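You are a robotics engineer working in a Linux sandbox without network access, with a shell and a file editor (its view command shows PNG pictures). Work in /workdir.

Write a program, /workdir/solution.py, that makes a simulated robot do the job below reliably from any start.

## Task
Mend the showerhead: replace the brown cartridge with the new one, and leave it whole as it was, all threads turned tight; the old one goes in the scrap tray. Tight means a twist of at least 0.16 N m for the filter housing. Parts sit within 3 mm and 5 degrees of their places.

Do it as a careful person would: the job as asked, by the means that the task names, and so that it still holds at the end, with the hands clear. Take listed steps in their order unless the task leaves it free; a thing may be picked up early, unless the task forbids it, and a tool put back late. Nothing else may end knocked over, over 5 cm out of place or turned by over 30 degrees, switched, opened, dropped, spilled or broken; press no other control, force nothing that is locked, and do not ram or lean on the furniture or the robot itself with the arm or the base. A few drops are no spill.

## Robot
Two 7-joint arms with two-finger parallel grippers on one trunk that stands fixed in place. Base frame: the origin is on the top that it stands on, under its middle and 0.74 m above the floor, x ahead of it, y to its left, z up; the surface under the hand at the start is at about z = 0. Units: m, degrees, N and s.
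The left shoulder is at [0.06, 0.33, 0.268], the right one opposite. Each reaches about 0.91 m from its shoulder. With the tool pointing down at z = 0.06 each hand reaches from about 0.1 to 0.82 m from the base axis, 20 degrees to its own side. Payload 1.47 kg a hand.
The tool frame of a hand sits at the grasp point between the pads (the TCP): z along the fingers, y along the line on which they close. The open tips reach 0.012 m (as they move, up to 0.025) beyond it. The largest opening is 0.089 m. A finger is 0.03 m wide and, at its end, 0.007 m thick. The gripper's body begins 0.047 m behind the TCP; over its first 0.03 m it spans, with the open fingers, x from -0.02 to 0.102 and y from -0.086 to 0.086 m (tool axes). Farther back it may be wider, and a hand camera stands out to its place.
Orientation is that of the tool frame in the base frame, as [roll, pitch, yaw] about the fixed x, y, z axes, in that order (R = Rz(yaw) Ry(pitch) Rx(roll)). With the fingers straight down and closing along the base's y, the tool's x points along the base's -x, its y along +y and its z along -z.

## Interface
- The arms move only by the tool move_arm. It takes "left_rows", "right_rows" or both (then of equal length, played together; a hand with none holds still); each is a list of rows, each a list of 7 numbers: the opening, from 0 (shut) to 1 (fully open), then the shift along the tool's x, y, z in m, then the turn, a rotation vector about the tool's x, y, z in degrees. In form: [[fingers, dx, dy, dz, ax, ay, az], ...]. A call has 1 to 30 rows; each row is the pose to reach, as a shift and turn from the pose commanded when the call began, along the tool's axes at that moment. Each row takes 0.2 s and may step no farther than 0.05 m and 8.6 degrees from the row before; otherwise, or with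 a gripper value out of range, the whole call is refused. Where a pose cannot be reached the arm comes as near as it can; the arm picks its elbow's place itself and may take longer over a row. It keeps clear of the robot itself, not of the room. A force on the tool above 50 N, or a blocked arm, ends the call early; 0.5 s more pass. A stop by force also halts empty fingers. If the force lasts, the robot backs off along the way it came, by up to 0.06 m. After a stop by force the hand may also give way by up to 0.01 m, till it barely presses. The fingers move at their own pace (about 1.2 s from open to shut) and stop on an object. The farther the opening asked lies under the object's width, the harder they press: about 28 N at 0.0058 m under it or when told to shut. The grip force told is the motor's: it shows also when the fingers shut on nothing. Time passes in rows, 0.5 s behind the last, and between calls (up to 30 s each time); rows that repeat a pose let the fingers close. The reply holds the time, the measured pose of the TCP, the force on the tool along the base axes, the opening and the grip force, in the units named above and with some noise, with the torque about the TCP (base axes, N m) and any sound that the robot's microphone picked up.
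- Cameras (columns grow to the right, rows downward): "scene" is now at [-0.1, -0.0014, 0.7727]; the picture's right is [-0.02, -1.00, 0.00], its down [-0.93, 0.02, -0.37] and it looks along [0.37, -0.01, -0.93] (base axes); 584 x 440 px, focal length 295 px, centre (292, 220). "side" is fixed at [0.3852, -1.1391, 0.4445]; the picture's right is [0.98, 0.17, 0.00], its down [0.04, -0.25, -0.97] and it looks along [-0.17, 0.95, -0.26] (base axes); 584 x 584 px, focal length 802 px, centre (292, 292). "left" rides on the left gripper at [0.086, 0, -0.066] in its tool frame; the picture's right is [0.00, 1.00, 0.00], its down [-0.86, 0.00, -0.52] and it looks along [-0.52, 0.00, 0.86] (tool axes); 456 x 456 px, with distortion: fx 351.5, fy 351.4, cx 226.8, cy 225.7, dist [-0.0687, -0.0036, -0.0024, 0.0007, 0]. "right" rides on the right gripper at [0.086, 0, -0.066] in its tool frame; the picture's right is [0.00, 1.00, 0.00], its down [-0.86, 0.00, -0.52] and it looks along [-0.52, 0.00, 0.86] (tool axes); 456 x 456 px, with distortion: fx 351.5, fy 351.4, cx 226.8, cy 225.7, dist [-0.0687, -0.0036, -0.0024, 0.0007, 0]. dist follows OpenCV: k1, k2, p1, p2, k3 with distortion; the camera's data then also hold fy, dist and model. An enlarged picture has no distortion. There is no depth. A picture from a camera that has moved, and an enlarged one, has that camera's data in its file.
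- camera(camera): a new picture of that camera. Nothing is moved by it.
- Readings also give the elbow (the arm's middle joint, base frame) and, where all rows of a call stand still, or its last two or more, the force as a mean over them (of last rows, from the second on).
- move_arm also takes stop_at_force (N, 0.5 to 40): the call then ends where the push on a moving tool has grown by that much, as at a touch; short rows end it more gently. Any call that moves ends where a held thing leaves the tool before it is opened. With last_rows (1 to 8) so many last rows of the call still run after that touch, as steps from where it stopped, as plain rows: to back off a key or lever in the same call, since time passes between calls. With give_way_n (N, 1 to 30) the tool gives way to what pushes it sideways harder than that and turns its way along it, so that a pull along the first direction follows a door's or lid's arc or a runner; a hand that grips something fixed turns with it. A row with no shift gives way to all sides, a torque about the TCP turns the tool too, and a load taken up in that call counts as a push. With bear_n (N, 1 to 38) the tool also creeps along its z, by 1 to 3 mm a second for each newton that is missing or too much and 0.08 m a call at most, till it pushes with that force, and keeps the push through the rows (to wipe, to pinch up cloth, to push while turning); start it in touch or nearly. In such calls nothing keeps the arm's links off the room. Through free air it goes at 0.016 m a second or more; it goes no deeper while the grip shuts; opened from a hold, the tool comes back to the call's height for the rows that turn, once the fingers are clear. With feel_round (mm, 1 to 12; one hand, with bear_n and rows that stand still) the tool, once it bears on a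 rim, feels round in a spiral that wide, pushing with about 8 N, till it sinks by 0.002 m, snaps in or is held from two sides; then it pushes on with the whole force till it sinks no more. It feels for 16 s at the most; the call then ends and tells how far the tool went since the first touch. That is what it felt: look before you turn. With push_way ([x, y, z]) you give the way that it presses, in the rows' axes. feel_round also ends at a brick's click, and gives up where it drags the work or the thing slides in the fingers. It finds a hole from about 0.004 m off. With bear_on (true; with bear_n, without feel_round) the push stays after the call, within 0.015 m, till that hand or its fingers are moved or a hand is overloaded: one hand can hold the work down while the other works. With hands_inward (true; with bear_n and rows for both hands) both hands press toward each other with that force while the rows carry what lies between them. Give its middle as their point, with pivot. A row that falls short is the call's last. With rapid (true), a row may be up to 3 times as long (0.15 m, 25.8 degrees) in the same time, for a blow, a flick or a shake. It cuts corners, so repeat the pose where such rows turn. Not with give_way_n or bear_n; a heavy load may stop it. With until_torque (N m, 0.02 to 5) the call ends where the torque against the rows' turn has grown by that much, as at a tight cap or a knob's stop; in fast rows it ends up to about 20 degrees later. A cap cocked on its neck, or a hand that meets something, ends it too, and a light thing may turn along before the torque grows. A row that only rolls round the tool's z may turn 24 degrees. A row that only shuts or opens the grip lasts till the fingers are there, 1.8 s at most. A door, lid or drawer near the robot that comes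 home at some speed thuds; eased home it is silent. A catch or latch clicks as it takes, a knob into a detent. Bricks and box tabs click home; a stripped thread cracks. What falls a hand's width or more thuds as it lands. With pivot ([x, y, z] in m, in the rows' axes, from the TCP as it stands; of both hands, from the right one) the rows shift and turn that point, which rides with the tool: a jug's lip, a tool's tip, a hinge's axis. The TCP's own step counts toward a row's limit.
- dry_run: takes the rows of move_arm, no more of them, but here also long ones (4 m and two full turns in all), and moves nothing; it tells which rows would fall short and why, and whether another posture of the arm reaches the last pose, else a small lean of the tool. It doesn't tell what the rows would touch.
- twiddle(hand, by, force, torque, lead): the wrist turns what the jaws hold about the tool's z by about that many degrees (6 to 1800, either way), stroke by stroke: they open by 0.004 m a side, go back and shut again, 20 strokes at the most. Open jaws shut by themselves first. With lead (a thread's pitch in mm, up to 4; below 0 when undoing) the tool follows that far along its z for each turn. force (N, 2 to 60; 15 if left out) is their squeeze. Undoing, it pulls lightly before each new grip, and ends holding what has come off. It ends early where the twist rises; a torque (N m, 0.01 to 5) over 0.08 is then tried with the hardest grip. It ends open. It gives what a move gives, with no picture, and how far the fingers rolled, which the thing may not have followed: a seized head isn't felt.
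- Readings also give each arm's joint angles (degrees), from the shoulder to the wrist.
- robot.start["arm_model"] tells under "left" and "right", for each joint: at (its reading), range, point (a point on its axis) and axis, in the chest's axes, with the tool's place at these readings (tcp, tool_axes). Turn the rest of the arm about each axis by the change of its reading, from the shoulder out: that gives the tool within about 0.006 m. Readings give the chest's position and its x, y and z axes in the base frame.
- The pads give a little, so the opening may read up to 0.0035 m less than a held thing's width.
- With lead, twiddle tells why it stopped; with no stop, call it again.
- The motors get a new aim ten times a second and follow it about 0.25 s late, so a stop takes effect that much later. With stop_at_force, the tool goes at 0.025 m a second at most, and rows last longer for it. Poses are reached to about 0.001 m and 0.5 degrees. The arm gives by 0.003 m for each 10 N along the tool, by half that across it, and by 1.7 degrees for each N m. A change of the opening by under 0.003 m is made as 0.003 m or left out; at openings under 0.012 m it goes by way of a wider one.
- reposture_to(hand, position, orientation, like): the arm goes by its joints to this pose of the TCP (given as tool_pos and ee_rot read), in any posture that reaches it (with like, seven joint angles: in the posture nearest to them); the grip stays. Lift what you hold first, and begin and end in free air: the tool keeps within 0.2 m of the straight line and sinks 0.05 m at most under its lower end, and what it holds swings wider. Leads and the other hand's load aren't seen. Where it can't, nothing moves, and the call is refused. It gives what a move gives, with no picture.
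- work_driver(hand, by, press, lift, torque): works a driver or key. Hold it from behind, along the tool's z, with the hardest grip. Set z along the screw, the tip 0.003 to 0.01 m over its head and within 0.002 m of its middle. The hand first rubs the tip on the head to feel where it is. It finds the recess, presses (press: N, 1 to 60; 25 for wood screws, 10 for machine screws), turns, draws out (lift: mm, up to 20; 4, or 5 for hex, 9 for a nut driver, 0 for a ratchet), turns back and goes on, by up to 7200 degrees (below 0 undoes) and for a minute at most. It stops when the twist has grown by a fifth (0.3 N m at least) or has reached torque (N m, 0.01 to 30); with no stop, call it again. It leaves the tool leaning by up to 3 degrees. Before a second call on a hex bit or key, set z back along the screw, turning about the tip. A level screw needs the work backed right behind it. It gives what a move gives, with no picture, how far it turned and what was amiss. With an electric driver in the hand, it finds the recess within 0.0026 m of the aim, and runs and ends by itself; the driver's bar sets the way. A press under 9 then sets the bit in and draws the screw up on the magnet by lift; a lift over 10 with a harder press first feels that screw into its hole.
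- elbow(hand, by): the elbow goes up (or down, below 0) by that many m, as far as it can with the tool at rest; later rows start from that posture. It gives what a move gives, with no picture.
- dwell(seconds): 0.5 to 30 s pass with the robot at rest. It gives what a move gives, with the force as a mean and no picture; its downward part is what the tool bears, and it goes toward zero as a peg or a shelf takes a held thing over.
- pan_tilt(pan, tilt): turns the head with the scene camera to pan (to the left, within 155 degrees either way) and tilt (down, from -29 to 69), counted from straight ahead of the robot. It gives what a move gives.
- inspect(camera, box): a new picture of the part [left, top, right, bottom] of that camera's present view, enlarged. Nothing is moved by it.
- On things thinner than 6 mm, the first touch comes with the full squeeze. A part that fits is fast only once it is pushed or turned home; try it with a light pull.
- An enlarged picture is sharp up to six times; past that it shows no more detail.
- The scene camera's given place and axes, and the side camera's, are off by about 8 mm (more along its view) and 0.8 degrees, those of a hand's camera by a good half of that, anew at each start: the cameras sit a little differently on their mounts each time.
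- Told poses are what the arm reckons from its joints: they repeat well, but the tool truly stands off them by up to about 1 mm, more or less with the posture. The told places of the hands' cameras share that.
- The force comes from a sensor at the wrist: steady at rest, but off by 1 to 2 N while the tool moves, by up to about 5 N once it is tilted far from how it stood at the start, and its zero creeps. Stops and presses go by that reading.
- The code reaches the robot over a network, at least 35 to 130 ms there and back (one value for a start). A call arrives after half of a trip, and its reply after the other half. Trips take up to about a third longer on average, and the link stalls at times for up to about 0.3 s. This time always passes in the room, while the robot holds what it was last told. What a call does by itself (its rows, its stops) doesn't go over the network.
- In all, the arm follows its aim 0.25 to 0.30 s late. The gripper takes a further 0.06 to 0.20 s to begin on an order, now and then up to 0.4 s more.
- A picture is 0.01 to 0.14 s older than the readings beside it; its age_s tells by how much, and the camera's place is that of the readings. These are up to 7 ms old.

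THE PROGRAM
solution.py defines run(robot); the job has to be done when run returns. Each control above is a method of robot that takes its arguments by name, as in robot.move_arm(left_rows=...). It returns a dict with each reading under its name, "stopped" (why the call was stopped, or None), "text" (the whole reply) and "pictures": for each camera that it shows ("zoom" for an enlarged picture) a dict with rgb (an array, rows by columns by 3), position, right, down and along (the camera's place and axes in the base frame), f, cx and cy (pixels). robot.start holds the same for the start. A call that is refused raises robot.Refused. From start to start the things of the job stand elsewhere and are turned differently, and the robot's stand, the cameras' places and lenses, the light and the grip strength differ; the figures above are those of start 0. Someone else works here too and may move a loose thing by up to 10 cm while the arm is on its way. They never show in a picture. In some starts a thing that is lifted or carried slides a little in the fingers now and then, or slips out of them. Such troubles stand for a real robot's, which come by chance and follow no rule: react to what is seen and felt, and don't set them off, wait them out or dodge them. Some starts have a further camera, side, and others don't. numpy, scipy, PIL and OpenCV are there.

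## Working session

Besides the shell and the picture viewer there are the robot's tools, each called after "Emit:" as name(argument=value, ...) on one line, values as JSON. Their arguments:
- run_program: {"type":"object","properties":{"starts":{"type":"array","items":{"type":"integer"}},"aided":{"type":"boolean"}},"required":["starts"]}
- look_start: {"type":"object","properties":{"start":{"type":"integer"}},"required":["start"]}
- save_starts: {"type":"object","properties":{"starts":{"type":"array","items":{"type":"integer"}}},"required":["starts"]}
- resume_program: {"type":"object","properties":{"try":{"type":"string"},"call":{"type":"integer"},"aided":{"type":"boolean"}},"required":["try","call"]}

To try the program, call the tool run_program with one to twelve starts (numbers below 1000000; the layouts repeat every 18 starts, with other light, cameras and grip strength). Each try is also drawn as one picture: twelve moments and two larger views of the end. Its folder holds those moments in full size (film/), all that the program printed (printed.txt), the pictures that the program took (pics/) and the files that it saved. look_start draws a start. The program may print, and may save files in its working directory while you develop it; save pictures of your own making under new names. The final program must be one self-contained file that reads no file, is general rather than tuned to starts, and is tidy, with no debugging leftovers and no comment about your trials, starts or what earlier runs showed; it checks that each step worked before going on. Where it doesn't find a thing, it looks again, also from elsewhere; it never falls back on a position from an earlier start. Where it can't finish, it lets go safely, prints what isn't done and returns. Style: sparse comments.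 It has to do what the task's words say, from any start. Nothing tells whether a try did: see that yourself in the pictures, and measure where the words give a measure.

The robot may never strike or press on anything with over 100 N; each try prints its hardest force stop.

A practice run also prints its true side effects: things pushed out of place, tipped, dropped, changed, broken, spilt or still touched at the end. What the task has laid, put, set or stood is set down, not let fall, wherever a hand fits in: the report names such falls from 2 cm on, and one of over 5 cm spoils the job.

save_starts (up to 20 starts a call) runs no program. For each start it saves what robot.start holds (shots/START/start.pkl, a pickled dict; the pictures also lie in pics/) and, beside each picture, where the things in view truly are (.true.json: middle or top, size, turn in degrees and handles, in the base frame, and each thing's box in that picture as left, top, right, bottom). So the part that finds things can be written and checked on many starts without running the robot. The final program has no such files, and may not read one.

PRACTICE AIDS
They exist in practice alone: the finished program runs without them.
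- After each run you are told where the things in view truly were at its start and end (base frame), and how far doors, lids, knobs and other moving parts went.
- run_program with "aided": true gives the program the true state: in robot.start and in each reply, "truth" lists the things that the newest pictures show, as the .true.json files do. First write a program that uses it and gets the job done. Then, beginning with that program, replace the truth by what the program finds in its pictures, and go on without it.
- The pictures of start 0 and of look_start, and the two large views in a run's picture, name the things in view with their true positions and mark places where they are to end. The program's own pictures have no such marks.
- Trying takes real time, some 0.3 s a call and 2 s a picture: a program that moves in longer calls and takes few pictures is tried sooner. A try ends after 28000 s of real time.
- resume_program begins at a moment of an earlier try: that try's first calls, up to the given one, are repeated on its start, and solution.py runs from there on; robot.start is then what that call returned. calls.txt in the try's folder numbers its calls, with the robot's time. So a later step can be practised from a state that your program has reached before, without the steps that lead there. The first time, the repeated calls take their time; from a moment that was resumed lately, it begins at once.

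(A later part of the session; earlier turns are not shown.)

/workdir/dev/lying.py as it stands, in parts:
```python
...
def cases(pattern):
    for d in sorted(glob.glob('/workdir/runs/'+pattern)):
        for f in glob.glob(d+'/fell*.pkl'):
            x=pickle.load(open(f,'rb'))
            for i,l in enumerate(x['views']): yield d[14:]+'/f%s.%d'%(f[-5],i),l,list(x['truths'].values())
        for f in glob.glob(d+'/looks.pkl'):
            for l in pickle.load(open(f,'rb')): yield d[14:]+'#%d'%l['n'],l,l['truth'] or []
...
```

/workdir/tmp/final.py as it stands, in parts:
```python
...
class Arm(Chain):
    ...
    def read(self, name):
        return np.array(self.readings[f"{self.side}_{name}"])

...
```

```bash
cd /workdir && cat src/a_kin.py
```

```text
"""Replace the showerhead's brown cartridge with the new one and put the old one in the scrap tray."""
import copy
import itertools
import math
from contextlib import suppress
from dataclasses import dataclass

import cv2
import numpy as np
from scipy import ndimage
from scipy.optimize import least_squares
from scipy.spatial.transform import Rotation


class Trouble(Exception):
    """A step did not go as planned."""


class Refusal(Trouble):
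    """The robot would not make a move."""


class Stuck(Trouble):
    """A part did not come off."""


class Missed(Trouble):
    """The fingers did not close on the part."""


# ---------------------------------------------------------------- geometry
# A pose is [x, y, z, yaw, tilt]: the TCP, the heading of the hand camera's side and the wrist's lean that way.

def spin(axis, deg):
    a = np.radians(np.asarray(deg, float))
    i, j = (axis + 1) % 3, (axis + 2) % 3
    R = np.zeros(a.shape + (3, 3))
    R[..., axis, axis] = 1
    R[..., i, i] = R[..., j, j] = np.cos(a)
    R[..., j, i] = np.sin(a)
    R[..., i, j] = -R[..., j, i]
    return R


def apply(R, v):
    return (R @ np.asarray(v, float)[..., None])[..., 0]


def flip(R):
    return np.swapaxes(R, -1, -2)


def length(v):
    return np.sqrt((np.asarray(v) ** 2).sum(-1))


def unit(v):
    return v / np.maximum(length(v), 1e-9)[..., None]


def wrap(deg):
    return (deg + 180) % 360 - 180


def heading(deg):
    return np.stack([np.cos(np.radians(deg)), np.sin(np.radians(deg))], -1)


def at_height(xy, z):
    xy = np.asarray(xy, float)
    shape = np.broadcast_shapes(xy.shape[:-1], np.shape(z))
    return np.concatenate([np.broadcast_to(xy, shape + (2,)), np.broadcast_to(z, shape)[..., None]], -1)


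def patch(centre, reach, step):
    steps = np.arange(-round(reach / step), round(reach / step) + 1) * step
    return np.stack(np.meshgrid(steps, steps, indexing="ij"), -1) + centre


def pose_at(place, z, yaw, tilt=0.0, back=0.0):
    """The pose over a place, drawn back toward the camera's side."""
    x, y = np.moveaxis(place + back * heading(yaw), -1, 0)
    return np.stack(np.broadcast_arrays(x, y, z, yaw, tilt), -1)


def attitude(pose):
    return spin(2, pose[..., 3]) @ np.diag([1.0, -1, -1]) @ spin(1, -pose[..., 4])


def between(a, b, step, turn):
    """Evenly spaced poses after a, up to b."""
    d = np.asarray(b, float) - a
    count = max(1, math.ceil(max(length(d[..., :3]).max() / step, length(d[..., 3:]).max() / turn)))
    return [a + d * (i + 1) / count for i in range(count)]


def piecewise(function, items, size=400):
    return np.concatenate([function(some) for some in np.array_split(items, len(items) // size + 1)], -1)


def beads(*capsules):
    """Balls [x, y, z, radius] that fill capsules (end, end, radius)."""
    balls = []
    for a, b, r in capsules:
        count = 1 + math.ceil(math.dist(a, b) / max(r, 0.025))
        balls += [[*p, r] for p in np.linspace(a, b, count)]
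    return np.array(balls)


def sized(centres, radii):
    return np.concatenate([centres, np.broadcast_to(radii, centres.shape[:-1] + (1,))], -1)


def gap_to(balls, others):
    """The gap from each ball to the nearest of the others."""
    p, o = balls[..., :3].reshape(-1, 3).astype(np.float32), others[:, :3].astype(np.float32)
    squares = (p * p).sum(1)[:, None] + (o * o).sum(1) - 2 * p @ o.T
    gaps = (np.sqrt(np.maximum(squares, 0)) - others[:, 3].astype(np.float32)).min(1)
    return gaps.reshape(balls.shape[:-1]) - balls[..., 3]


# ---------------------------------------------------------------- the robot's build

OPENING, PALM, TIPS = 0.089, 0.047, 0.0245
GIVE = np.array([0.00015, 0.00015, 0.0003])
UPPER, FORE, WRIST = np.array([0.0525, 0, 0.293]), np.array([-0.0775, 0, 0.3425]), np.array([-0.076, 0, 0.2468])
TOOL = np.diag([-1.0, -1, 1])
CAMERA, CAMERA_AXES = np.array([0.086, 0, -0.066]), np.array([[0, 1, 0], [-0.86, 0, -0.52], [-0.52, 0, 0.86]])
LINKS = {
    1: beads(((0, .075, 0), (0, .075, .11), .05), ((0, .035, .12), (0, 0, .12), .048), ((0, 0, .17), (0, 0, .17), .048)),
    2: beads(((0, 0, .22), (.026, 0, .256), .048), ((.0525, 0, .293), (.0525, -.08, .293), .047)),
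    3: beads(((-.026, -.08, .032), (-.052, -.08, .065), .045), ((-.0775, -.08, .097), (-.0775, 0, .107), .045)),
    4: beads(((0, 0, -.19), (0, 0, -.105), .044), ((0, .013, -.07), (0, .04, 0), .04)),
    5: beads(((0, 0, 0), (-.038, 0, 0), .042), ((-.076, 0, -.015), (-.076, 0, .085), .04)),
}
HAND = beads(*[((0, s * .018, -.13), (0, s * .018, -.08), .034) for s in (1, -1)],
             *[((0, s * .067, -.06), (0, s * .052, -.041), .014) for s in (1, -1)],
             ((.091, 0, -.084), (.091, 0, -.084), .021), ((-.043, 0, -.09), (-.043, 0, -.112), .022),
             *[((0, s * .04, -.016), (0, s * .038, .008), .014) for s in (1, -1)])
FINGER_BALLS = 4
PEDESTALS = [((.06, y, .03), (.06, y, .28), .05) for y in (.33, -.33)]
MAST = [((0, 0, 0), (0, 0, .04), .048), ((-.07, 0, .1), (.045, 0, .1), .03), ((0, 0, .1), (-.16, 0, .72), .03)]
TRUNK = beads(*PEDESTALS, *MAST)
FEET = [((.06, .33), .065), ((.06, -.33), .065), ((0, 0), .06), ((.045, 0), .04)]
TRUNK_BERTH = beads(*[(a, b, r + .022) for a, b, r in PEDESTALS], *MAST, ((-.15, 0, .77), (-.12, 0, .77), .13))


class Chain:
    """Kinematics of one arm, for arrays of postures."""

    def __init__(self, side, limits):
        self.side, self.limits = side, np.array(limits)
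        self.sign = -1 if side == "left" else 1
        self.shoulder = np.array([0.06, -0.33 * self.sign, 0.268])
        self.shells = {k: b * [1, self.sign, 1, 1] for k, b in LINKS.items()} | {6: HAND * [-1, -1, 1, 1]}
        self.link = np.concatenate([[k] * len(b) for k, b in self.shells.items()])

    def frames(self, q):
        R, o, turns, origins = np.eye(3), self.shoulder + np.zeros(q.shape[:-1] + (3,)), [], []
        for i in range(7):
            o = o + R @ {3: UPPER, 4: FORE, 6: WRIST}.get(i, np.zeros(3))
            R = R @ (spin(1, q[..., i]) if i % 2 else spin(2, self.sign * q[..., i]))
            turns.append(R)
            origins.append(o)
        return turns, origins

    def tool(self, q):
        turns, origins = self.frames(q)
        return origins[6], turns[6] @ TOOL

    def balls(self, q):
        turns, origins = self.frames(q)
        centres = np.concatenate([origins[k][..., None, :] + b[:, :3] @ flip(turns[k]) for k, b in self.shells.items()], -2)
        return sized(centres, np.concatenate([b[:, 3:] for b in self.shells.values()]))

    def slack(self, q):
        return np.minimum(q - self.limits[:, 0], self.limits[:, 1] - q).min(-1)

    def swivel(self, q):
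        """How far the elbow has swung from its highest place round the line from shoulder to wrist."""
        elbow, wrist = (point - self.shoulder for point in self.frames(q)[1][3:5])
        cosine = (unit(np.cross(wrist, elbow)) * unit(np.cross(wrist, [0, 0, 1]))).sum(-1)
        return np.degrees(np.arccos(np.clip(cosine, -1, 1)))

    def postures(self, poses, step=6):
        """The postures that reach the poses, each with the number of its pose."""
        q7 = np.arange(-156, 157, step, dtype=float)
        R6 = (attitude(poses) @ TOOL)[:, None] @ spin(2, -self.sign * q7)
        d = poses[:, None, :3] - R6 @ WRIST - self.shoulder
        lu, lf = length(UPPER), length(FORE)
        with np.errstate(invalid="ignore", divide="ignore"):
            q4 = np.arccos(((d * d).sum(-1) - lu ** 2 - lf ** 2) / (2 * lu * lf))
            q4 += math.atan2(UPPER[0], UPPER[2]) - math.atan2(FORE[0], FORE[2])
            bend = spin(1, np.degrees(q4))
            e1 = unit(UPPER + bend @ FORE)
            e2 = np.broadcast_to([0.0, 1, 0], e1.shape)
            e3, E1 = np.cross(e1, e2), unit(d)
            k = (E1 * R6[..., 1]).sum(-1)
            n = unit(R6[..., 1] - k[..., None] * E1)
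            swivel = np.arccos(-(bend[..., 2] * e1).sum(-1) * k / ((bend[..., 2] * e3).sum(-1) * np.sqrt(1 - k * k)))
        found = []
        for way in (1, -1):
            E3 = np.cos(swivel)[..., None] * n + way * np.sin(swivel)[..., None] * np.cross(E1, n)
            S = np.stack([E1, np.cross(E3, E1), E3], -1) @ np.stack([e1, e2, e3], -2)
            M = flip(S @ bend) @ R6
            for lean in (1, -1):
                found.append(np.degrees(np.stack([
                    self.sign * np.arctan2(lean * S[..., 1, 2], lean * S[..., 0, 2]),
                    lean * np.arccos(np.clip(S[..., 2, 2], -1, 1)),
                    self.sign * np.arctan2(lean * S[..., 2, 1], -lean * S[..., 2, 0]), q4,
                    self.sign * np.arctan2(-M[..., 0, 1], M[..., 1, 1]), np.arctan2(-M[..., 2, 0], M[..., 2, 2]),
                    np.radians(q7) + 0 * q4], -1)))
        q = np.concatenate(found, 1)
        usable = self.slack(q) > 10
        return q[usable], np.nonzero(usable)[0]

    def follow(self, q, pose):
        """The posture that a short straight move to the pose ends in."""
        p, R = pose[..., :3], attitude(pose)
        for _ in range(2):
            turns, origins = self.frames(q)
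            axes = np.stack([turns[i][..., 1] if i % 2 else self.sign * turns[i][..., 2] for i in range(7)], -2)
            J = flip(np.concatenate([np.cross(axes, origins[6][..., None, :] - np.stack(origins, -2)), axes], -1))
            error = np.concatenate([p - origins[6], 0.5 * np.cross(flip(turns[6] @ TOOL), flip(R)).sum(-2)], -1)
            q = q + np.degrees(apply(flip(J), np.linalg.solve(J @ flip(J) + 1e-5 * np.eye(6), error[..., None])[..., 0]))
        return q


class Arm(Chain):
    """One arm of the robot, with the pose that it was last told."""

    def __init__(self, robot, readings, side):
        super().__init__(side, robot.start["arm_model"][side]["range"])
        self.robot, self.readings = robot, readings
        self.opening, self.pose, self.held = OPENING, np.zeros(5), None
        self.tare()

    def read(self, name):
        return np.array(self.readings[f"{self.side}_{name}"])

    @property
    def q(self):
        return self.read("joint angles")

    @property
    def place(self):
        return self.read("tool_pos")

    @property
    def turn(self):
        return Rotation.from_euler("xyz", self.read("ee_rot"), degrees=True).as_matrix()

    @property
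    def force(self):
        return self.read("force") - self.zero

    @property
    def twist(self):
        return self.read("ft_torque")[2] - self.rest

    @property
    def holds(self):
        return self.read("grip_force") > 2 and abs(self.read("finger_gap") - self.held.part.width) < 0.0035

    @property
    def body(self):
        return np.concatenate([self.balls(self.q), self.load(self.q)])

    def load(self, q):
        """The balls of what the hand holds, in the postures."""
        if not self.held:
            return np.zeros(q.shape[:-1] + (0, 4))
        pose = np.array([0, 0, 0, 0, self.held.tilt])
        balls, (place, turn) = self.held.balls(pose), self.tool(q)
        return sized(place[..., None, :] + balls[:, :3] @ attitude(pose) @ flip(turn), balls[:, 3:])

    def call(self, control, **arguments):
        try:
            reply = getattr(self.robot, control)(**arguments)
        except self.robot.Refused as refusal:
            raise Refusal(f"{control} was refused: {refusal}") from None
        self.readings.update(reply)
        return reply

    def tare(self):
        """Take the present force and pose as those of a hand in free air."""
        self.zero, self.rest = self.read("force"), self.read("ft_torque")[2]
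        self.sync()

    def sync(self):
        self.aim = self.turn
        yaw = math.degrees(math.atan2(self.aim[0, 1], -self.aim[1, 1]))
        tilt = math.degrees(math.atan2(-self.aim[2, 0], -self.aim[2, 2]))
        place = self.place - self.force * GIVE
        self.pose = np.array([*place, self.pose[3] + wrap(yaw - self.pose[3]), tilt])

    def go(self, goal, step=0.025, turn=8.0, **guard):
        """Move in a straight line. Tells whether the hand got there without a stop."""
        poses = between(self.pose, goal, step, turn)
        batch = int(160 / max(turn, 8))
        askew = self.aim @ attitude(self.pose).T
        if np.trace(askew) > 2.997:
            askew = np.eye(3)
        for i in range(0, len(poses), batch):
            rows = [[self.opening / OPENING, *(self.aim.T @ (p[:3] - self.pose[:3])).tolist(),
                     *Rotation.from_matrix(self.aim.T @ askew @ attitude(p)).as_rotvec(degrees=True).tolist()]
                    for p in poses[i:i + batch]]
            reply = self.call("move_arm", **{f"{self.side}_rows": rows}, **guard)
            self.pose = poses[i:i + batch][-1]
            self.aim = askew @ attitude(self.pose)
            stopped = reply["stopped"] or "short" in reply["text"]
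            if stopped:
                self.sync()
            self.check_load()
            if stopped:
                return False
        return True

    def check_load(self):
        if self.held and not self.holds:
            raise Trouble(f"the {self.held.part.name} slipped out of the fingers")

    def shift(self, x=0.0, y=0.0, z=0.0, yaw=0.0, **options):
        return self.go(self.pose + [x, y, z, yaw, 0], **options)

    def level(self, z, **options):
        return self.shift(z=z - self.pose[2], **options)

    def reach(self, goal, **options):
        """Move through free air and take out what error is left."""
        goal = goal + [0, 0, 0, 360 * round((self.pose[3] - goal[3]) / 360), 0]
        for _ in range(3):
            if not self.go(goal, **options):
                raise Trouble(f"the {self.side} hand was stopped on its way")
            self.tare()
            if length(self.place - goal[:3]) < 0.0005:
                return

    def bear(self, force, lowest):
        """Press down with a force, giving way sideways. Tells whether it was met above the lowest height."""
        for _ in range(20):
            missing = force - self.force[2]
            if abs(missing) < 0.8 + 0.08 * force:
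                return True
            if missing > 0 and self.place[2] < lowest:
                break
            sink = np.clip(0.9 * GIVE[2] * missing, -0.003, 0.003)
            self.shift(*0.6 * GIVE[:2] * self.force[:2], -max(sink, 0.002) if self.force[2] < 1 else -sink)
        return False

    def land(self, z, force, depth=0.006):
        """Come down gently on something near the height z; gives the height at which it bears the force, or -1."""
        if self.level(min(z + 0.014, self.pose[2]), step=0.005, stop_at_force=5):
            self.level(z - depth + 0.002, step=0.0015, stop_at_force=3)
        return self.place[2] if self.bear(force, z - depth) else -1.0

    def grip(self, opening):
        """Drive the fingers to an opening; gives the gap that they come to."""
        self.opening = opening
        self.call("move_arm", **{f"{self.side}_rows": [[opening / OPENING, 0, 0, 0, 0, 0, 0]] * 2})
        return float(self.read("finger_gap"))

    def repose(self, q):
        place, turn = self.tool(q)
        angles = Rotation.from_matrix(turn).as_euler("xyz", degrees=True)
        reply = self.call("reposture_to", hand=self.side, position=place.tolist(), orientation=angles.tolist(), like=q.tolist())
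        self.tare()
        self.check_load()
        if reply["stopped"]:
            raise Trouble(f"the {self.side} arm was stopped: {reply['stopped']}")
```

```bash
cd /workdir && cat src/b_view.py; cat dev/mk.sh; cat dev/lying.py; cat dev/topple.py; ls dev runs | head -150; cat tmp/edit.py
```

```text
# ---------------------------------------------------------------- seeing

class View:
    """A picture with its camera's place, and what of it the robot hides."""

    def __init__(self, name, picture):
        self.name = name
        self.lens = np.array([[picture["f"], 0, picture["cx"]], [0, picture.get("fy", picture["f"]), picture["cy"]], [0, 0, 1]])
        self.place = np.array(picture["position"], float)
        self.axes = np.array([picture["right"], picture["down"], picture["along"]], float)
        self.rgb = np.ascontiguousarray(picture["rgb"], np.uint8)
        if picture.get("dist") is not None:
            self.rgb = cv2.undistort(self.rgb, self.lens, np.array(picture["dist"], float))
        logs = np.log(cv2.GaussianBlur(np.float32(self.rgb), (0, 0), 1.2) + 6)
        red, green, blue = np.moveaxis(logs, -1, 0)
        self.tint = np.dstack([blue - red, 2 * green - red - blue, logs.mean(-1)])
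        self.hidden = np.zeros(red.shape, np.float32)
        self.table = None

    def project(self, points):
        p = (points - self.place) @ (self.lens @ self.axes).T
        depth = p[..., 2]
        return np.where(depth[..., None] > 0.02, p[..., :2] / np.maximum(depth, 0.02)[..., None], -1e4), depth

    def sample(self, image, points, outside=0.0):
        pixels = self.project(points)[0].reshape(-1, 2).astype(np.float32)
        padded = np.resize(pixels, (len(pixels) // 1000 + 1, 1000, 2))
        values = cv2.remap(image, padded, None, cv2.INTER_LINEAR, borderValue=(outside,) * 4)
        return values.reshape(-1, *image.shape[2:])[:len(pixels)].reshape(points.shape[:-1] + image.shape[2:])

    def hide(self, balls):
        for (u, v), depth, radius in zip(*self.project(balls[:, :3]), balls[:, 3]):
            if depth > 0.07:
                cv2.circle(self.hidden, (int(u), int(v)), int(self.lens[0, 0] * radius / depth), 1, -1)

    def shows(self, points):
        return self.sample(self.hidden, points, 1.0) < 0.5

    def tones(self, cells):
        points = at_height(cells, 0)
        return self.sample(self.tint, points)[self.shows(points)]

    def mark_table(self, tone):
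        """Count each pixel's tint from the table's tone, and mark the pixels that are like it."""
        self.tint -= np.float32(tone)
        glare = np.clip((cv2.GaussianBlur(np.float32(self.rgb[..., 0]), (0, 0), 1.2) - 220) / 20, 0, 1)
        self.tint[..., 0] -= glare * np.maximum(self.tint[..., 0] + 0.28, 0)
        alike = (length(self.tint[..., :2]) < 0.11) & (self.tint[..., 2] > -0.8) & (self.tint[..., 2] < 0.55)
        self.table = cv2.morphologyEx(np.float32(alike), cv2.MORPH_OPEN, np.ones((3, 3)))


FINGER_EDGES = np.concatenate([np.linspace(a, b, count) * [1, side, 1] for side in (1, -1) for a, b, count in (
    ((.01, .0445, .0114), (-.01, .0445, .0114), 8), ((-.0148, .0445, .0074), (-.0148, .0445, -.007), 10),
    ((.0151, .047, .0107), (.0151, .05, .0107), 4), ((.0151, .0516, .0087), (.0151, .0516, .003), 5))])


class Mount:
    """How a hand's camera truly sits, found from the outline of the open fingers in its pictures."""

    def __init__(self, arm):
        self.arm, self.masks, self.error = arm, [], np.zeros(6)

    @staticmethod
    def seated(view, error):
        view = copy.copy(view)
        view.place = view.place + 0.0045 * error[:3] @ view.axes
        view.axes = Rotation.from_rotvec(0.45 * error[3:], degrees=True).as_matrix() @ view.axes
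        return view

    def correct(self, view):
        light = view.rgb.max(-1)
        blobs = ndimage.label(light < 0.6 * np.median(light))[0]
        corners = np.concatenate([blobs[-30:, 5:20], blobs[-30:, -20:-5]])
        fingers = np.isin(blobs, corners[corners > 0])
        view.hidden = cv2.dilate(np.float32(fingers), np.ones((7, 7)))
        if self.arm.read("finger_gap") > OPENING - 0.0007 and len(self.masks) < 8:
            self.masks.append(fingers)
            inside = np.mean(self.masks, 0) > 0.7
            away = ndimage.distance_transform_edt(~inside) - ndimage.distance_transform_edt(inside)
            away = ndimage.gaussian_filter(away - 0.5 * np.sign(away), 1)
            edges = self.arm.place + FINGER_EDGES @ self.arm.turn.T

            def misfit(error, noise):
                pixels = self.seated(view, error).project(edges)[0]
                return np.concatenate([ndimage.map_coordinates(away, pixels.T[::-1], order=1, mode="nearest") / noise, error])

            self.error = np.zeros(6)
            for noise in (5, 0.7):
                self.error = least_squares(misfit, self.error, args=(noise,), loss="cauchy", f_scale=2.5).x
        return self.seated(view, self.error)


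CELL, TALLEST = 0.01, 0.28
GRID = patch([0, 0], 1.1, CELL)
LEVELS = np.arange(0, 0.42, CELL)


def lookup(field, places):
    return ndimage.map_coordinates(field, np.moveaxis((places - GRID[0, 0]) / CELL, -1, 0), order=1, mode="nearest")


class Room:
    """The table, the walls round it and how high the unknown things on it may be."""

    def __init__(self, views):
        self.bound = np.full(GRID.shape[:2], TALLEST)
        self.top = length(GRID) < 1.1
        for view in views:
            self.carve(view)
        labels, _ = ndimage.label(ndimage.binary_opening(self.bound == 0, iterations=2))
        sizes = np.bincount(labels.ravel())
        centre, size, angle = cv2.minAreaRect(np.float32(GRID[(labels > 0) & (sizes[labels] > 0.05 * sizes[1:].max())]))
        if size[0] < size[1]:
            size, angle = size[::-1], angle + 90
        self.normals = heading(angle + np.array([90, 270, 0, 180]))
        self.edges = self.normals @ centre + np.repeat(size[::-1], 2) / 2 + CELL
        beyond = GRID @ self.normals.T - self.edges
        self.top = (beyond < 0).all(-1)
        # The floor, unlike the wall, is strongly tinted; it lies beyond the open one of the long edges.
        tints = []
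        for edge in (0, 1):
            strip = at_height(GRID[(abs(beyond[..., edge] - 0.1) < 0.05) & (beyond[..., 2:] < -0.2).all(-1)], 0)
            seen = np.concatenate([length(v.sample(v.tint, strip)[v.shows(strip), :2]) for v in views])
            tints.append(np.median(seen) if len(seen) else 0)
        self.front = int(np.argmax(tints))
        self.walls = self.edges + [0, 0, 0.04, 0.04]
        self.walls[self.front] += 0.4
        self.apron = (beyond[..., self.front] > -0.03) & (beyond[..., 2:] < 0).all(-1)
        self.clear([(place, radius + 0.01) for place, radius in FEET])

    def carve(self, view):
        """Whatever lies before a pixel of bare table is air."""
        berth = 11 if view.name == "scene" else 7
        bare = cv2.erode(view.table * (1 - view.hidden), np.ones((berth, berth)), borderValue=0)
        for z in LEVELS:
            cells = self.top & (self.bound > z)
            self.bound[cells] = np.where(view.sample(bare, at_height(GRID[cells], z)) > 0.9, z, self.bound[cells])

    def clear(self, circles=()):
        """Leave known things (place, radius) out of the map, and work out the distances to the rest."""
        for place, radius in circles:
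            self.bound[length(GRID - place) < radius + 0.02] = 0
        height = np.where(self.apron, 0, np.where(self.top, self.bound, TALLEST))
        height[~ndimage.binary_opening(height > 0, np.ones((2, 2)))] = 0
        self.height = ndimage.grey_closing(height, 3)
        self.distance = np.full(GRID.shape[:2] + LEVELS.shape, 9, np.float32)
        for z in np.unique(self.height[self.height > 0]):
            aside = ndimage.distance_transform_edt(self.height < z, CELL)
            away = np.hypot(np.float32(aside[..., None]), np.float32(np.maximum(LEVELS + CELL - z, 0)))
            self.distance = np.minimum(self.distance, away - CELL / 2)
        self.space = ndimage.distance_transform_edt(self.top & (self.height == 0), CELL)

    def gaps(self, balls):
        """The gap from each ball to the unknown things, the walls and the shelf over the table."""
        x, y, z, radius = np.moveaxis(balls, -1, 0)
        index = [(x - GRID[0, 0, 0]) / CELL, (y - GRID[0, 0, 1]) / CELL, z / CELL]
        things = ndimage.map_coordinates(self.distance, index, order=1, mode="nearest") + np.maximum(z - LEVELS[-1], 0)
        walls = self.walls - balls[..., :2] @ self.normals.T
        back = walls[..., 1 - self.front]
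        shelf = np.hypot(np.maximum(back - 0.15, 0), np.maximum(np.where(back < 0.08, 0.57, 0.63) - z, 0))
        return np.minimum(np.minimum(things, shelf), walls.min(-1)) - radius
#!/bin/bash
cd /workdir; cat src/*.py > tmp/final.py; if [ "$1" = final ]; then cp tmp/final.py solution.py; else cat tmp/final.py dev/debug.py $1 > solution.py; fi; python -m py_compile solution.py; python -m pyflakes tmp/final.py 2>/dev/null; wc -l tmp/final.py
"""the fallen-cartridge matcher on saved pictures: python dev/lying.py 'glob' ..."""
import sys,pickle,glob,numpy as np,cv2
exec(''.join(open(f).read() for f in sorted(glob.glob('/workdir/src/*.py'))))
np.set_printoptions(precision=1,suppress=True,linewidth=170)
def view_of(l):
    name,K,pl,ax=l['cam']
    v=View(name,dict(f=K[0,0],fy=K[1,1],cx=K[0,2],cy=K[1,2],position=pl,right=ax[0],down=ax[1],along=ax[2],rgb=l['rgb']))
    v.hidden=np.float32(np.unpackbits(l['hidden'])[:v.hidden.size].reshape(v.hidden.shape)); v.mark_table(l['tone']); return v
def parts():
    b=Job.__new__(Job)
    with suppress(AttributeError): Bench.__init__(b,None)
    return {p.name:p for p in b.parts}
def cases(pattern):
    for d in sorted(glob.glob('/workdir/runs/'+pattern)):
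        for f in glob.glob(d+'/fell*.pkl'):
            x=pickle.load(open(f,'rb'))
            for i,l in enumerate(x['views']): yield d[14:]+'/f%s.%d'%(f[-5],i),l,list(x['truths'].values())
        for f in glob.glob(d+'/looks.pkl'):
            for l in pickle.load(open(f,'rb')): yield d[14:]+'#%d'%l['n'],l,l['truth'] or []
if __name__=='__main__':
    up=[];ims=[]
    for pattern in sys.argv[1:]:
        for tag,l,truth in cases(pattern):
            if l['tone'] is None: continue
            for t in truth:
                if t['name'] not in('new cartridge','brown cartridge') or 'centre' not in t or t['centre'][2]>0.028 or t['centre'][2]<0: continue
                c=np.array(t['centre']); name,K,pl,ax=l['cam']; p=K@ax@(c-pl)
                if p[2]<0.08 or not(25<p[0]/p[2]<430 and 25<p[1]/p[2]<430): continue
                v=view_of(l)
                if not v.shows(at_height(c[:2]+patch([0,0],.02,.02),0.024)).all(): continue
                part=parts()[t['name']]; part.stand(None); part.fell=c[:2]
                places=patch(c[:2]+0.0017,0.024,0.004).reshape(-1,2); fit,shown=part.match(v,places)
                pos=part.measure(v,places[fit.argmax()]); slope=np.degrees(np.arctan2(length(pl[:2]-c[:2]),pl[2]-c[2]))
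                line='%s %s z%.2f slope %d fit %.2f lie %s err %s'%(tag,t['name'][:3],pl[2],slope,fit.max(),part.lie,1000*(pos-c[:2]))
                if t['tilt']>45 or part.lie is not None:
                    print('LYING' if t['tilt']>45 else 'WRONG',line)
                    if (t['tilt']>45)!=(part.lie is not None) or fit.max()<0.6:
                        u,w=(p[:2]/p[2]).astype(int); r=int(K[0,0]*0.05/p[2]); im=cv2.copyMakeBorder(v.rgb[...,::-1].copy(),300,300,300,300,0)
                        im=cv2.resize(im[w+300-r:w+300+r,u+300-r:u+300+r],(200,200)); cv2.putText(im,tag,(2,12),0,0.4,(0,255,255),1); ims.append(im)
                else: up.append((fit.max(),1000*length(pos-c[:2]),slope))
    up=np.array(up)
    for lo,hi in((0,10),(10,20),(20,35),(35,90)):
        s=up[(up[:,2]>=lo)&(up[:,2]<hi)]
        if len(s): print('upright slope',lo,hi,len(s),'fit',np.percentile(100*s[:,0],[0,10,50]),'err',np.percentile(s[:,1],[50,90,100]))
    ims=ims[:32]
    if ims:
        while len(ims)%8: ims.append(0*ims[0])
        cv2.imwrite('/workdir/tmp/v.png',np.vstack([np.hstack(ims[i:i+8]) for i in range(0,len(ims),8)]))

# ---- practice only: let the cartridges fall on purpose, to exercise the recovery
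import os
RNG = np.random.default_rng(os.getpid() + int(time.time()))
PLAN = {"brown cartridge": list(RNG.choice(["head", "mid"], 1)) + ["mid"], "new cartridge": ["start", str(RNG.choice(["head", "mid"]))]}
_deliver = Bench.deliver
def deliver(self, arm, where):
    part = arm.held.part
    if PLAN.get(part.name) and isinstance(where, Part):
        kind = PLAN[part.name].pop(0)
        way = self.planner.carriage(arm, where)
        if way and not way.onward:
            if part.place is not None: self.lift(arm)
            n = 1 if kind == "start" or (kind == "head" and part is self.old) else 2 if kind == "mid" else 3
            for pose in way.stops[0, 1:1 + n]: arm.reach(pose, step=0.02)
            if kind != "head":
                z = arm.held.hold + 0.025
                for tilt, zz in itertools.product(RNG.permutation([-52, 45]), (z, z + 0.03, arm.pose[2])):
                    goal = arm.pose * [1, 1, 0, 1, 0] + [0, 0, zz, 0, arm.held.tilt + tilt]
                    if self.planner.here(arm).to(goal[None], (), arm.held): arm.go(goal); break
            note("#%d DROPPED" % SPY.n, part.name, kind, arm.pose)
            arm.grip(0.055); arm.call("dwell", seconds=3); arm.grip(0)
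            arm.check_load()
    return _deliver(self, arm, where)
Bench.deliver = deliver
wrap_method(Planner, "pickup", lambda s, a, r, t: note("#%d pickup" % SPY.n, a[0].lie, r and (r.arm.side, r.held.tilt, "ease %.3f" % r.ease[0]), "%.1fs" % t))
class Done(Exception): pass
def put_on_vitamin(self): raise Trouble("test over")
Job.put_on_vitamin = put_on_vitamin
dev:
body.py
debug.py
drop.py
drop1.py
e1.py
e10.py
e11.py
e12.py
e13.py
e14.py
e15.py
e16.py
e2.py
e3.py
e4.py
e5.py
e6.py
e7.py
e8.py
e9.py
elib.py
fake.py
fell.py
k2.py
kin.py
lay.py
lg.sh
load.py
looks.py
lying.py
mk.sh
relook.py
sim.py
simall.sh
survey.py
topple.py

runs:
002_start0
003_start0
004_start0
005_start13
005_start4
006_start0
007_start0
008_start0
009_start0
010_start0
011_start0
012_start0
013_start0
014_start0
015_start0
016_start0
017_start0
018_start0
019_start0
020_start0
021_start7
021_start9
022_start0
022_start1
022_start2
022_start3
022_start4
022_start5
022_start6
022_start7
022_start8
023_start10
023_start11
023_start12
023_start13
023_start14
023_start15
023_start16
023_start17
023_start9
024_start13
024_start8
025_start0
025_start1
025_start2
025_start3
025_start4
025_start5
025_start6
025_start7
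025_start8
026_start10
026_start11
026_start12
026_start13
026_start14
026_start15
026_start16
026_start17
026_start9
027_start11
028_start11
029_start11
030_start11
030_start17
030_start7
031_start17
031_start7
032_start0
032_start11
032_start17
032_start4
033_start11
033_start9
034_start19
034_start20
034_start21
034_start23
034_start24
035_start27
035_start28
035_start29
035_start30
035_start31
035_start32
035_start33
035_start34
035_start35
035_start36
035_start40
035_start44
036_start34
037_start37
037_start38
037_start39
037_start41
037_start42
037_start43
037_start45
037_start47
037_start49
037_start52
037_start54
037_start62
038_start41
039_start57
039_start60
039_start61
039_start63
039_start65
039_start70
def edit(p,*pairs):
    p='/workdir/'+p; s=open(p).read()
    for a,b in pairs:
        assert s.count(a)==1,(p,a,s.count(a)); s=s.replace(a,b)
    open(p,'w').write(s)
def cut(p,a,b,new):
    p='/workdir/'+p; s=open(p).read(); i=s.index(a); j=s.index(b,i) if b else len(s)
    open(p,'w').write(s[:i]+new+s[j:])
```

```bash
cd /workdir && cat dev/debug.py; cat tmp/tints.py; time python dev/lying.py '042*' 039_start60 041_start60 2>&1 | tail -70
```

```text
# ---- practice only
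import pickle, time, traceback
np.set_printoptions(precision=4, suppress=True, linewidth=170)
LOG = open("log.txt", "w")
def note(*a):
    print(*a, file=LOG, flush=True)
_say = print
NAMES = {"vitamin cartridge": "vitamin cartridge"}
def truth(rd, name):
    for t in rd.get("truth", []) or []:
        if t["name"] == name and ("centre" in t or name == "scrap tray"):
            return t
TRAIL, JOBS = [], []
class Spy:
    def __init__(s, robot):
        s.robot, s.n, s.start, s.Refused, s.rd = robot, 0, robot.start, robot.Refused, dict(robot.start)
    def __getattr__(s, name):
        def call(**k):
            s.n += 1
            try:
                r = getattr(s.robot, name)(**k); s.rd.update(r)
            except s.Refused as e:
                note("#%d REFUSED" % s.n, name, str(e)[:80], k.get("hand"), "L", s.rd["left_joint angles"], "R", s.rd["right_joint angles"], "like", np.round(k.get("like", 0), 1).tolist()); raise
            TRAIL.append((s.n, s.rd["left_joint angles"], s.rd["right_joint angles"], {t["name"] + str(round(t["centre"][0], 1)) * (t["name"] == "pen pot"): t for t in r.get("truth") or [] if "centre" in t}))
            if name == "reposture_to":
                off = abs(np.array(r[k["hand"] + "_joint angles"]) - k["like"]).max()
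                if off > 15: note("#%d OFF" % s.n, k["hand"], round(off), r[k["hand"] + "_joint angles"], np.round(k["like"]))
            extra = [l for l in r["text"].split("\n") if not l.startswith(("left_", "right_", "chest", "head pan", "time_s", "taken")) and "joints allow" not in l and l.strip()]
            extra = [e for e in extra if "changed by as much as was asked" not in e]
            if extra and name != "camera": note("  #%d" % s.n, name, [e[:230] for e in extra])
            return r
        return call
def wrap_method(cls, name, after):
    f = getattr(cls, name)
    def g(self, *a, **k):
        t = time.process_time(); r = f(self, *a, **k); after(self, a, r, time.process_time() - t); return r
    setattr(cls, name, g)
def located(self, a, r, t):
    part = a[0]; tr = truth(SPY.rd, part.name)
    err = None if r is None or not tr else ((r - (tr.get("centre") or tr["top"])[:2]) * 1000).round(1)
    note("#%d locate" % SPY.n, part.name, a[1][-1].name, r, "err", err, "z %.3f" % a[1][-1].place[2], tr and tr.get("tilt"), *([] if part.fell is None else ["lie", part.lie, "%.1fs" % t]))
    if len(a[1]) < 4:
        v = a[1][-1]
        LOOKS.append(dict(n=SPY.n, name=part.name, foot=part.foot, found=r is not None, place=part.place if r is None else r, rgb=np.uint8(v.rgb.clip(0, 255)), hidden=np.packbits(v.hidden > 0.5), cam=(v.name, v.lens, v.place, v.axes),
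                          tone=self.tones.get(v.name), truth=SPY.rd.get("truth"), arms={x.side: (x.pose, x.held and x.held.part.name) for x in self.arms}))
    for arm in self.arms:
        tr = arm.held and truth(SPY.rd, arm.held.part.name)
        if tr:
            d = np.array(tr["centre"]) - arm.place; c, s_ = heading(arm.pose[3])
            note("     held", arm.held.part.name, "back,side,z", (1000 * np.array([d[0] * c + d[1] * s_, d[1] * c - d[0] * s_, d[2]])).round(1), "tilt", tr.get("tilt"))
LOOKS = []
wrap_method(Bench, "survey", lambda s, a, r, t: JOBS.append(s))
wrap_method(Bench, "find", located)
wrap_method(Arm, "land", lambda s, a, r, t: note("#%d land" % SPY.n, s.side, s.held and s.held.part.name, "z %.4f" % a[0], "d %.1f" % (1000 * (r - a[0])), s.force.round(1)))
TW = []
def shifted(s, a, r, t):
    if abs(s.twist) > 0.06 and s.read("finger_gap") < 0.06: note("#%d   twist %.2f yaw %.1f" % (SPY.n, s.twist, s.pose[3]), s.force.round(1))
wrap_method(Arm, "shift", shifted)
wrap_method(Job, "make_room", lambda s, a, r, t: note("#%d bench" % SPY.n, s.home, s.bench, "%.1fs" % t))
wrap_method(Planner, "transfer", lambda s, a, r, t: note("#%d transfer" % SPY.n, a[0].name, r and (r.arm.side, getattr(r.where, "name", r.where), "tilt", r.held.tilt, "swing" * bool(r.onward), "ease %.3f" % r.ease[0], r.stops[0, :, 3].round(), r.stops[0, :, 2]), "%.1fs" % t))
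wrap_method(Planner, "route", lambda s, a, r, t: note("#%d route" % SPY.n, a[0].side, *((None, [x.q.round() for x in s.arms], np.round(a[1][0]), len(a[1])) if r is None else (len(r),)), "%.1fs" % t))
wrap_method(Planner, "begin", lambda s, a, r, t: note("#%d begin" % SPY.n, a[0].arm.side, a[0].arm.pose, "dq", abs(a[0].arm.q - a[0].trail[0, 0]).max().round(), "ease %.3f" % a[0].ease[0], getattr(a[0], "span", "")))
def print(*a, **k):
    if k: return _say(*a, **k)
    note("#%d" % SPY.n, *a)
    if str(a[0]).startswith(("Stopped", "Trying", "END", "Trace")): _say("#%d" % SPY.n, str(a[0]).split(" Not done")[0], *a[1:])
_check = Arm.check_load
def check_load(arm):
    if arm.held and not arm.holds:
        name = arm.held.part.name
        note("#%d SLIP" % SPY.n, arm.side, name, "hand", arm.pose, "gap", arm.read("finger_gap"), "t", SPY.rd["time_s"])
        if "truth" in SPY.start:
            for cam in (arm.side, "scene"):
                SPY.camera(camera=cam)
                note("     ", cam, [(t["name"], t.get("centre"), t.get("tilt"), t.get("turn")) for t in SPY.rd["truth"] if t["name"] in (name, "strainer")])
    _check(arm)
Arm.check_load = check_load
_run = run
def run(robot):
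    global SPY
    SPY = Spy(robot)
    try:
        _run(SPY)
    except Exception:
        print(traceback.format_exc()[-1500:])
    import resource
    note("peak MB", resource.getrusage(resource.RUSAGE_SELF).ru_maxrss // 1024, "cpu %.0f" % time.process_time())
    pickle.dump((TRAIL, JOBS and vars(JOBS[0].room) | dict(distance=None), robot.start['arm_model']), open('trail.pkl', 'wb'))
    LOG.close(); pickle.dump(LOOKS, open('looks.pkl', 'wb'))
import sys,pickle,numpy as np,cv2
exec(open('/workdir/src/a_kin.py').read()+open('/workdir/src/b_view.py').read()+open('/workdir/src/c_parts.py').read())
np.set_printoptions(precision=2,suppress=True,linewidth=170)
def view_of(l):
    name,K,pl,ax=l['cam']
    v=View(name,dict(f=K[0,0],fy=K[1,1],cx=K[0,2],cy=K[1,2],position=pl,right=ax[0],down=ax[1],along=ax[2],rgb=l['rgb']))
    v.hidden=np.float32(np.unpackbits(l['hidden'])[:v.hidden.size].reshape(v.hidden.shape)); v.mark_table(l['tone']); return v
if __name__=='__main__':
  for run in ['037_start47','037_start38','037_start62']:
    for l in pickle.load(open(f'/workdir/runs/{run}/looks.pkl','rb')):
        if l['name'] in('brown cartridge',) and l['found']:
            t=[t for t in l['truth'] if t['name']==l['name']][0]
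            if t['tilt']: continue
            v=view_of(l); c=np.array(t['centre']); d=unit(v.place[:2]-c[:2])
            if length(v.place[:2]-c[:2])/(v.place[2]-0.04)<0.45: continue
            zs=np.arange(0.002,0.048,0.003)
            s=np.mean([v.sample(v.tint,at_height(c[:2]+0.021*(spin(2,a)[:2,:2]@d),c[2]-0.027+zs)) for a in (-40,-20,0,20,40)],0)
            print(run,l['n'],l['name'],'top',v.sample(v.tint,np.array([[c[0]+0.012,c[1],c[2]+0.021]]))[0]); print(s.T)
WRONG 042_start39#306 new z0.48 slope 15 fit 1.00 lie 20 err [7.7 5.7]
WRONG 042_start41#221 new z0.51 slope 7 fit 1.00 lie 270 err [ 3.7 -7.3]
WRONG 042_start41#260 new z0.51 slope 7 fit 1.00 lie 270 err [ 3.7 -7.3]
WRONG 042_start41#322 new z0.44 slope 10 fit 1.00 lie 280 err [  5.7 -11.3]
WRONG 042_start41#358 new z0.51 slope 7 fit 1.00 lie 280 err [ 4.7 -9.3]
WRONG 042_start41#431 new z0.50 slope 7 fit 1.00 lie 280 err [  1.7 -11.3]
WRONG 042_start41#481 new z0.51 slope 7 fit 1.00 lie 50 err [-7.3 -5.3]
WRONG 042_start41#517 new z0.51 slope 7 fit 1.00 lie 280 err [ 4.7 -8.3]
WRONG 042_start41#561 new z0.51 slope 15 fit 1.00 lie 250 err [ -5.3 -10.3]
LYING 042_start42#362 new z0.35 slope 6 fit 0.92 lie 120 err [ 4.7 -1.3]
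LYING 042_start42#366 new z0.41 slope 24 fit 0.79 lie 130 err [ 2.7 -4.3]
LYING 042_start45#309 new z0.46 slope 7 fit 0.93 lie 320 err [-0.3  4.7]
LYING 042_start45#316 new z0.23 slope 35 fit 0.98 lie 310 err [-2.3  1.7]
LYING 042_start45#320 new z0.12 slope 51 fit 0.74 lie 320 err [ 0.7 -1.3]
WRONG 042_start45#354 new z0.29 slope 4 fit 0.97 lie 0 err [ 7.7 -0.3]
LYING 042_start47#328 bro z0.52 slope 11 fit 0.89 lie 180 err [0.7 1.7]
LYING 042_start47#332 bro z0.52 slope 13 fit 0.84 lie 160 err [2.7 2.7]
LYING 042_start47#339 bro z0.21 slope 45 fit 0.71 lie 170 err [ 0.7 -1.3]
LYING 042_start47#343 bro z0.09 slope 62 fit 0.65 lie 260 err [-12.3  -1.3]
LYING 042_start52#303 new z0.50 slope 6 fit 0.99 lie 300 err [-3.3  3.7]
LYING 042_start52#318 new z0.22 slope 36 fit 1.00 lie 300 err [-0.3 -0.3]
LYING 042_start52#322 new z0.11 slope 53 fit 1.00 lie 300 err [-0.3 -0.3]
WRONG 042_start52#352 new z0.30 slope 3 fit 1.00 lie 20 err [4.7 3.7]
WRONG 042_start52#391 new z0.43 slope 7 fit 1.00 lie 190 err [-8.3 -0.3]
LYING 042_start60#340 new z0.46 slope 27 fit 0.82 lie 40 err [-3.3 -2.3]
LYING 039_start60/f0.0 new z0.49 slope 14 fit 1.00 lie 100 err [-0.3 -3.3]
LYING 039_start60/f0.1 new z0.51 slope 9 fit 1.00 lie 110 err [-1.3 -4.3]
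LYING 039_start60/f0.2 new z0.47 slope 28 fit 1.00 lie 100 err [-1.3 -2.3]
LYING 039_start60/f0.3 new z0.48 slope 21 fit 0.86 lie 100 err [-0.3 -3.3]
LYING 039_start60/f0.4 new z0.48 slope 26 fit 0.93 lie 110 err [ 0.7 -3.3]
LYING 041_start60#502 new z0.25 slope 9 fit 0.93 lie 110 err [ 2.7 -1.3]
LYING 041_start60#509 new z0.50 slope 6 fit 1.00 lie 110 err [ 2.7 -4.3]
LYING 041_start60#513 new z0.41 slope 19 fit 1.00 lie 110 err [ 1.7 -4.3]
LYING 041_start60#520 new z0.25 slope 45 fit 1.00 lie 120 err [ 3.7 -4.3]
upright slope 10 20 14 fit [89.4 92.9 97.5] err [1.  1.5 2. ]
upright slope 20 35 39 fit [86.6 91.8 99.3] err [1.3 2.2 7.5]
upright slope 35 90 36 fit [50.  65.7 97.6] err [1.4 3.2 5.5]
real	0m17.021s
user	0m16.791s
sys	0m0.287s
```

```bash
cd /workdir && cat > tmp/crops.py <<'EOF'
import sys; sys.argv=['x']
exec(open('/workdir/dev/lying.py').read().split("if __name__")[0])
want={'042_start39#306','042_start41#221','042_start41#481','042_start42#362','042_start42#366','042_start45#309','042_start45#316','042_start45#320','042_start45#354','042_start47#328','042_start47#339','042_start47#343','042_start52#303','042_start52#318','042_start52#352','042_start52#391','042_start60#340','041_start60#502'}
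ims=[]
for pattern in ['042*','041_start60']:
    for tag,l,truth in cases(pattern):
        if tag not in want: continue
        for t in truth:
            if t['name'] not in('new cartridge','brown cartridge') or 'centre' not in t or t['centre'][2]>0.028: continue
            if t['name']=='new cartridge' and '47' in tag.split('#')[0]: continue
            c=np.array(t['centre']); name,K,pl,ax=l['cam']; p=K@ax@(c-pl)
            if p[2]<0.08 or not(25<p[0]/p[2]<430 and 25<p[1]/p[2]<430): continue
            u,w=(p[:2]/p[2]).astype(int); r=int(K[0,0]*0.05/p[2]); im=cv2.copyMakeBorder(l['rgb'][...,::-1].copy(),300,300,300,300,0)
            im=cv2.resize(im[w+300-r:w+300+r,u+300-r:u+300+r],(240,240),interpolation=cv2.INTER_CUBIC); cv2.putText(im,tag,(2,12),0,0.45,(0,255,255),1); ims.append(im)
while len(ims)%6: ims.append(0*ims[0])
cv2.imwrite('/workdir/tmp/v.png',np.vstack([np.hstack(ims[i:i+6]) for i in range(0,len(ims),6)]))
EOF
python tmp/crops.py
```

```text
(no output)
```

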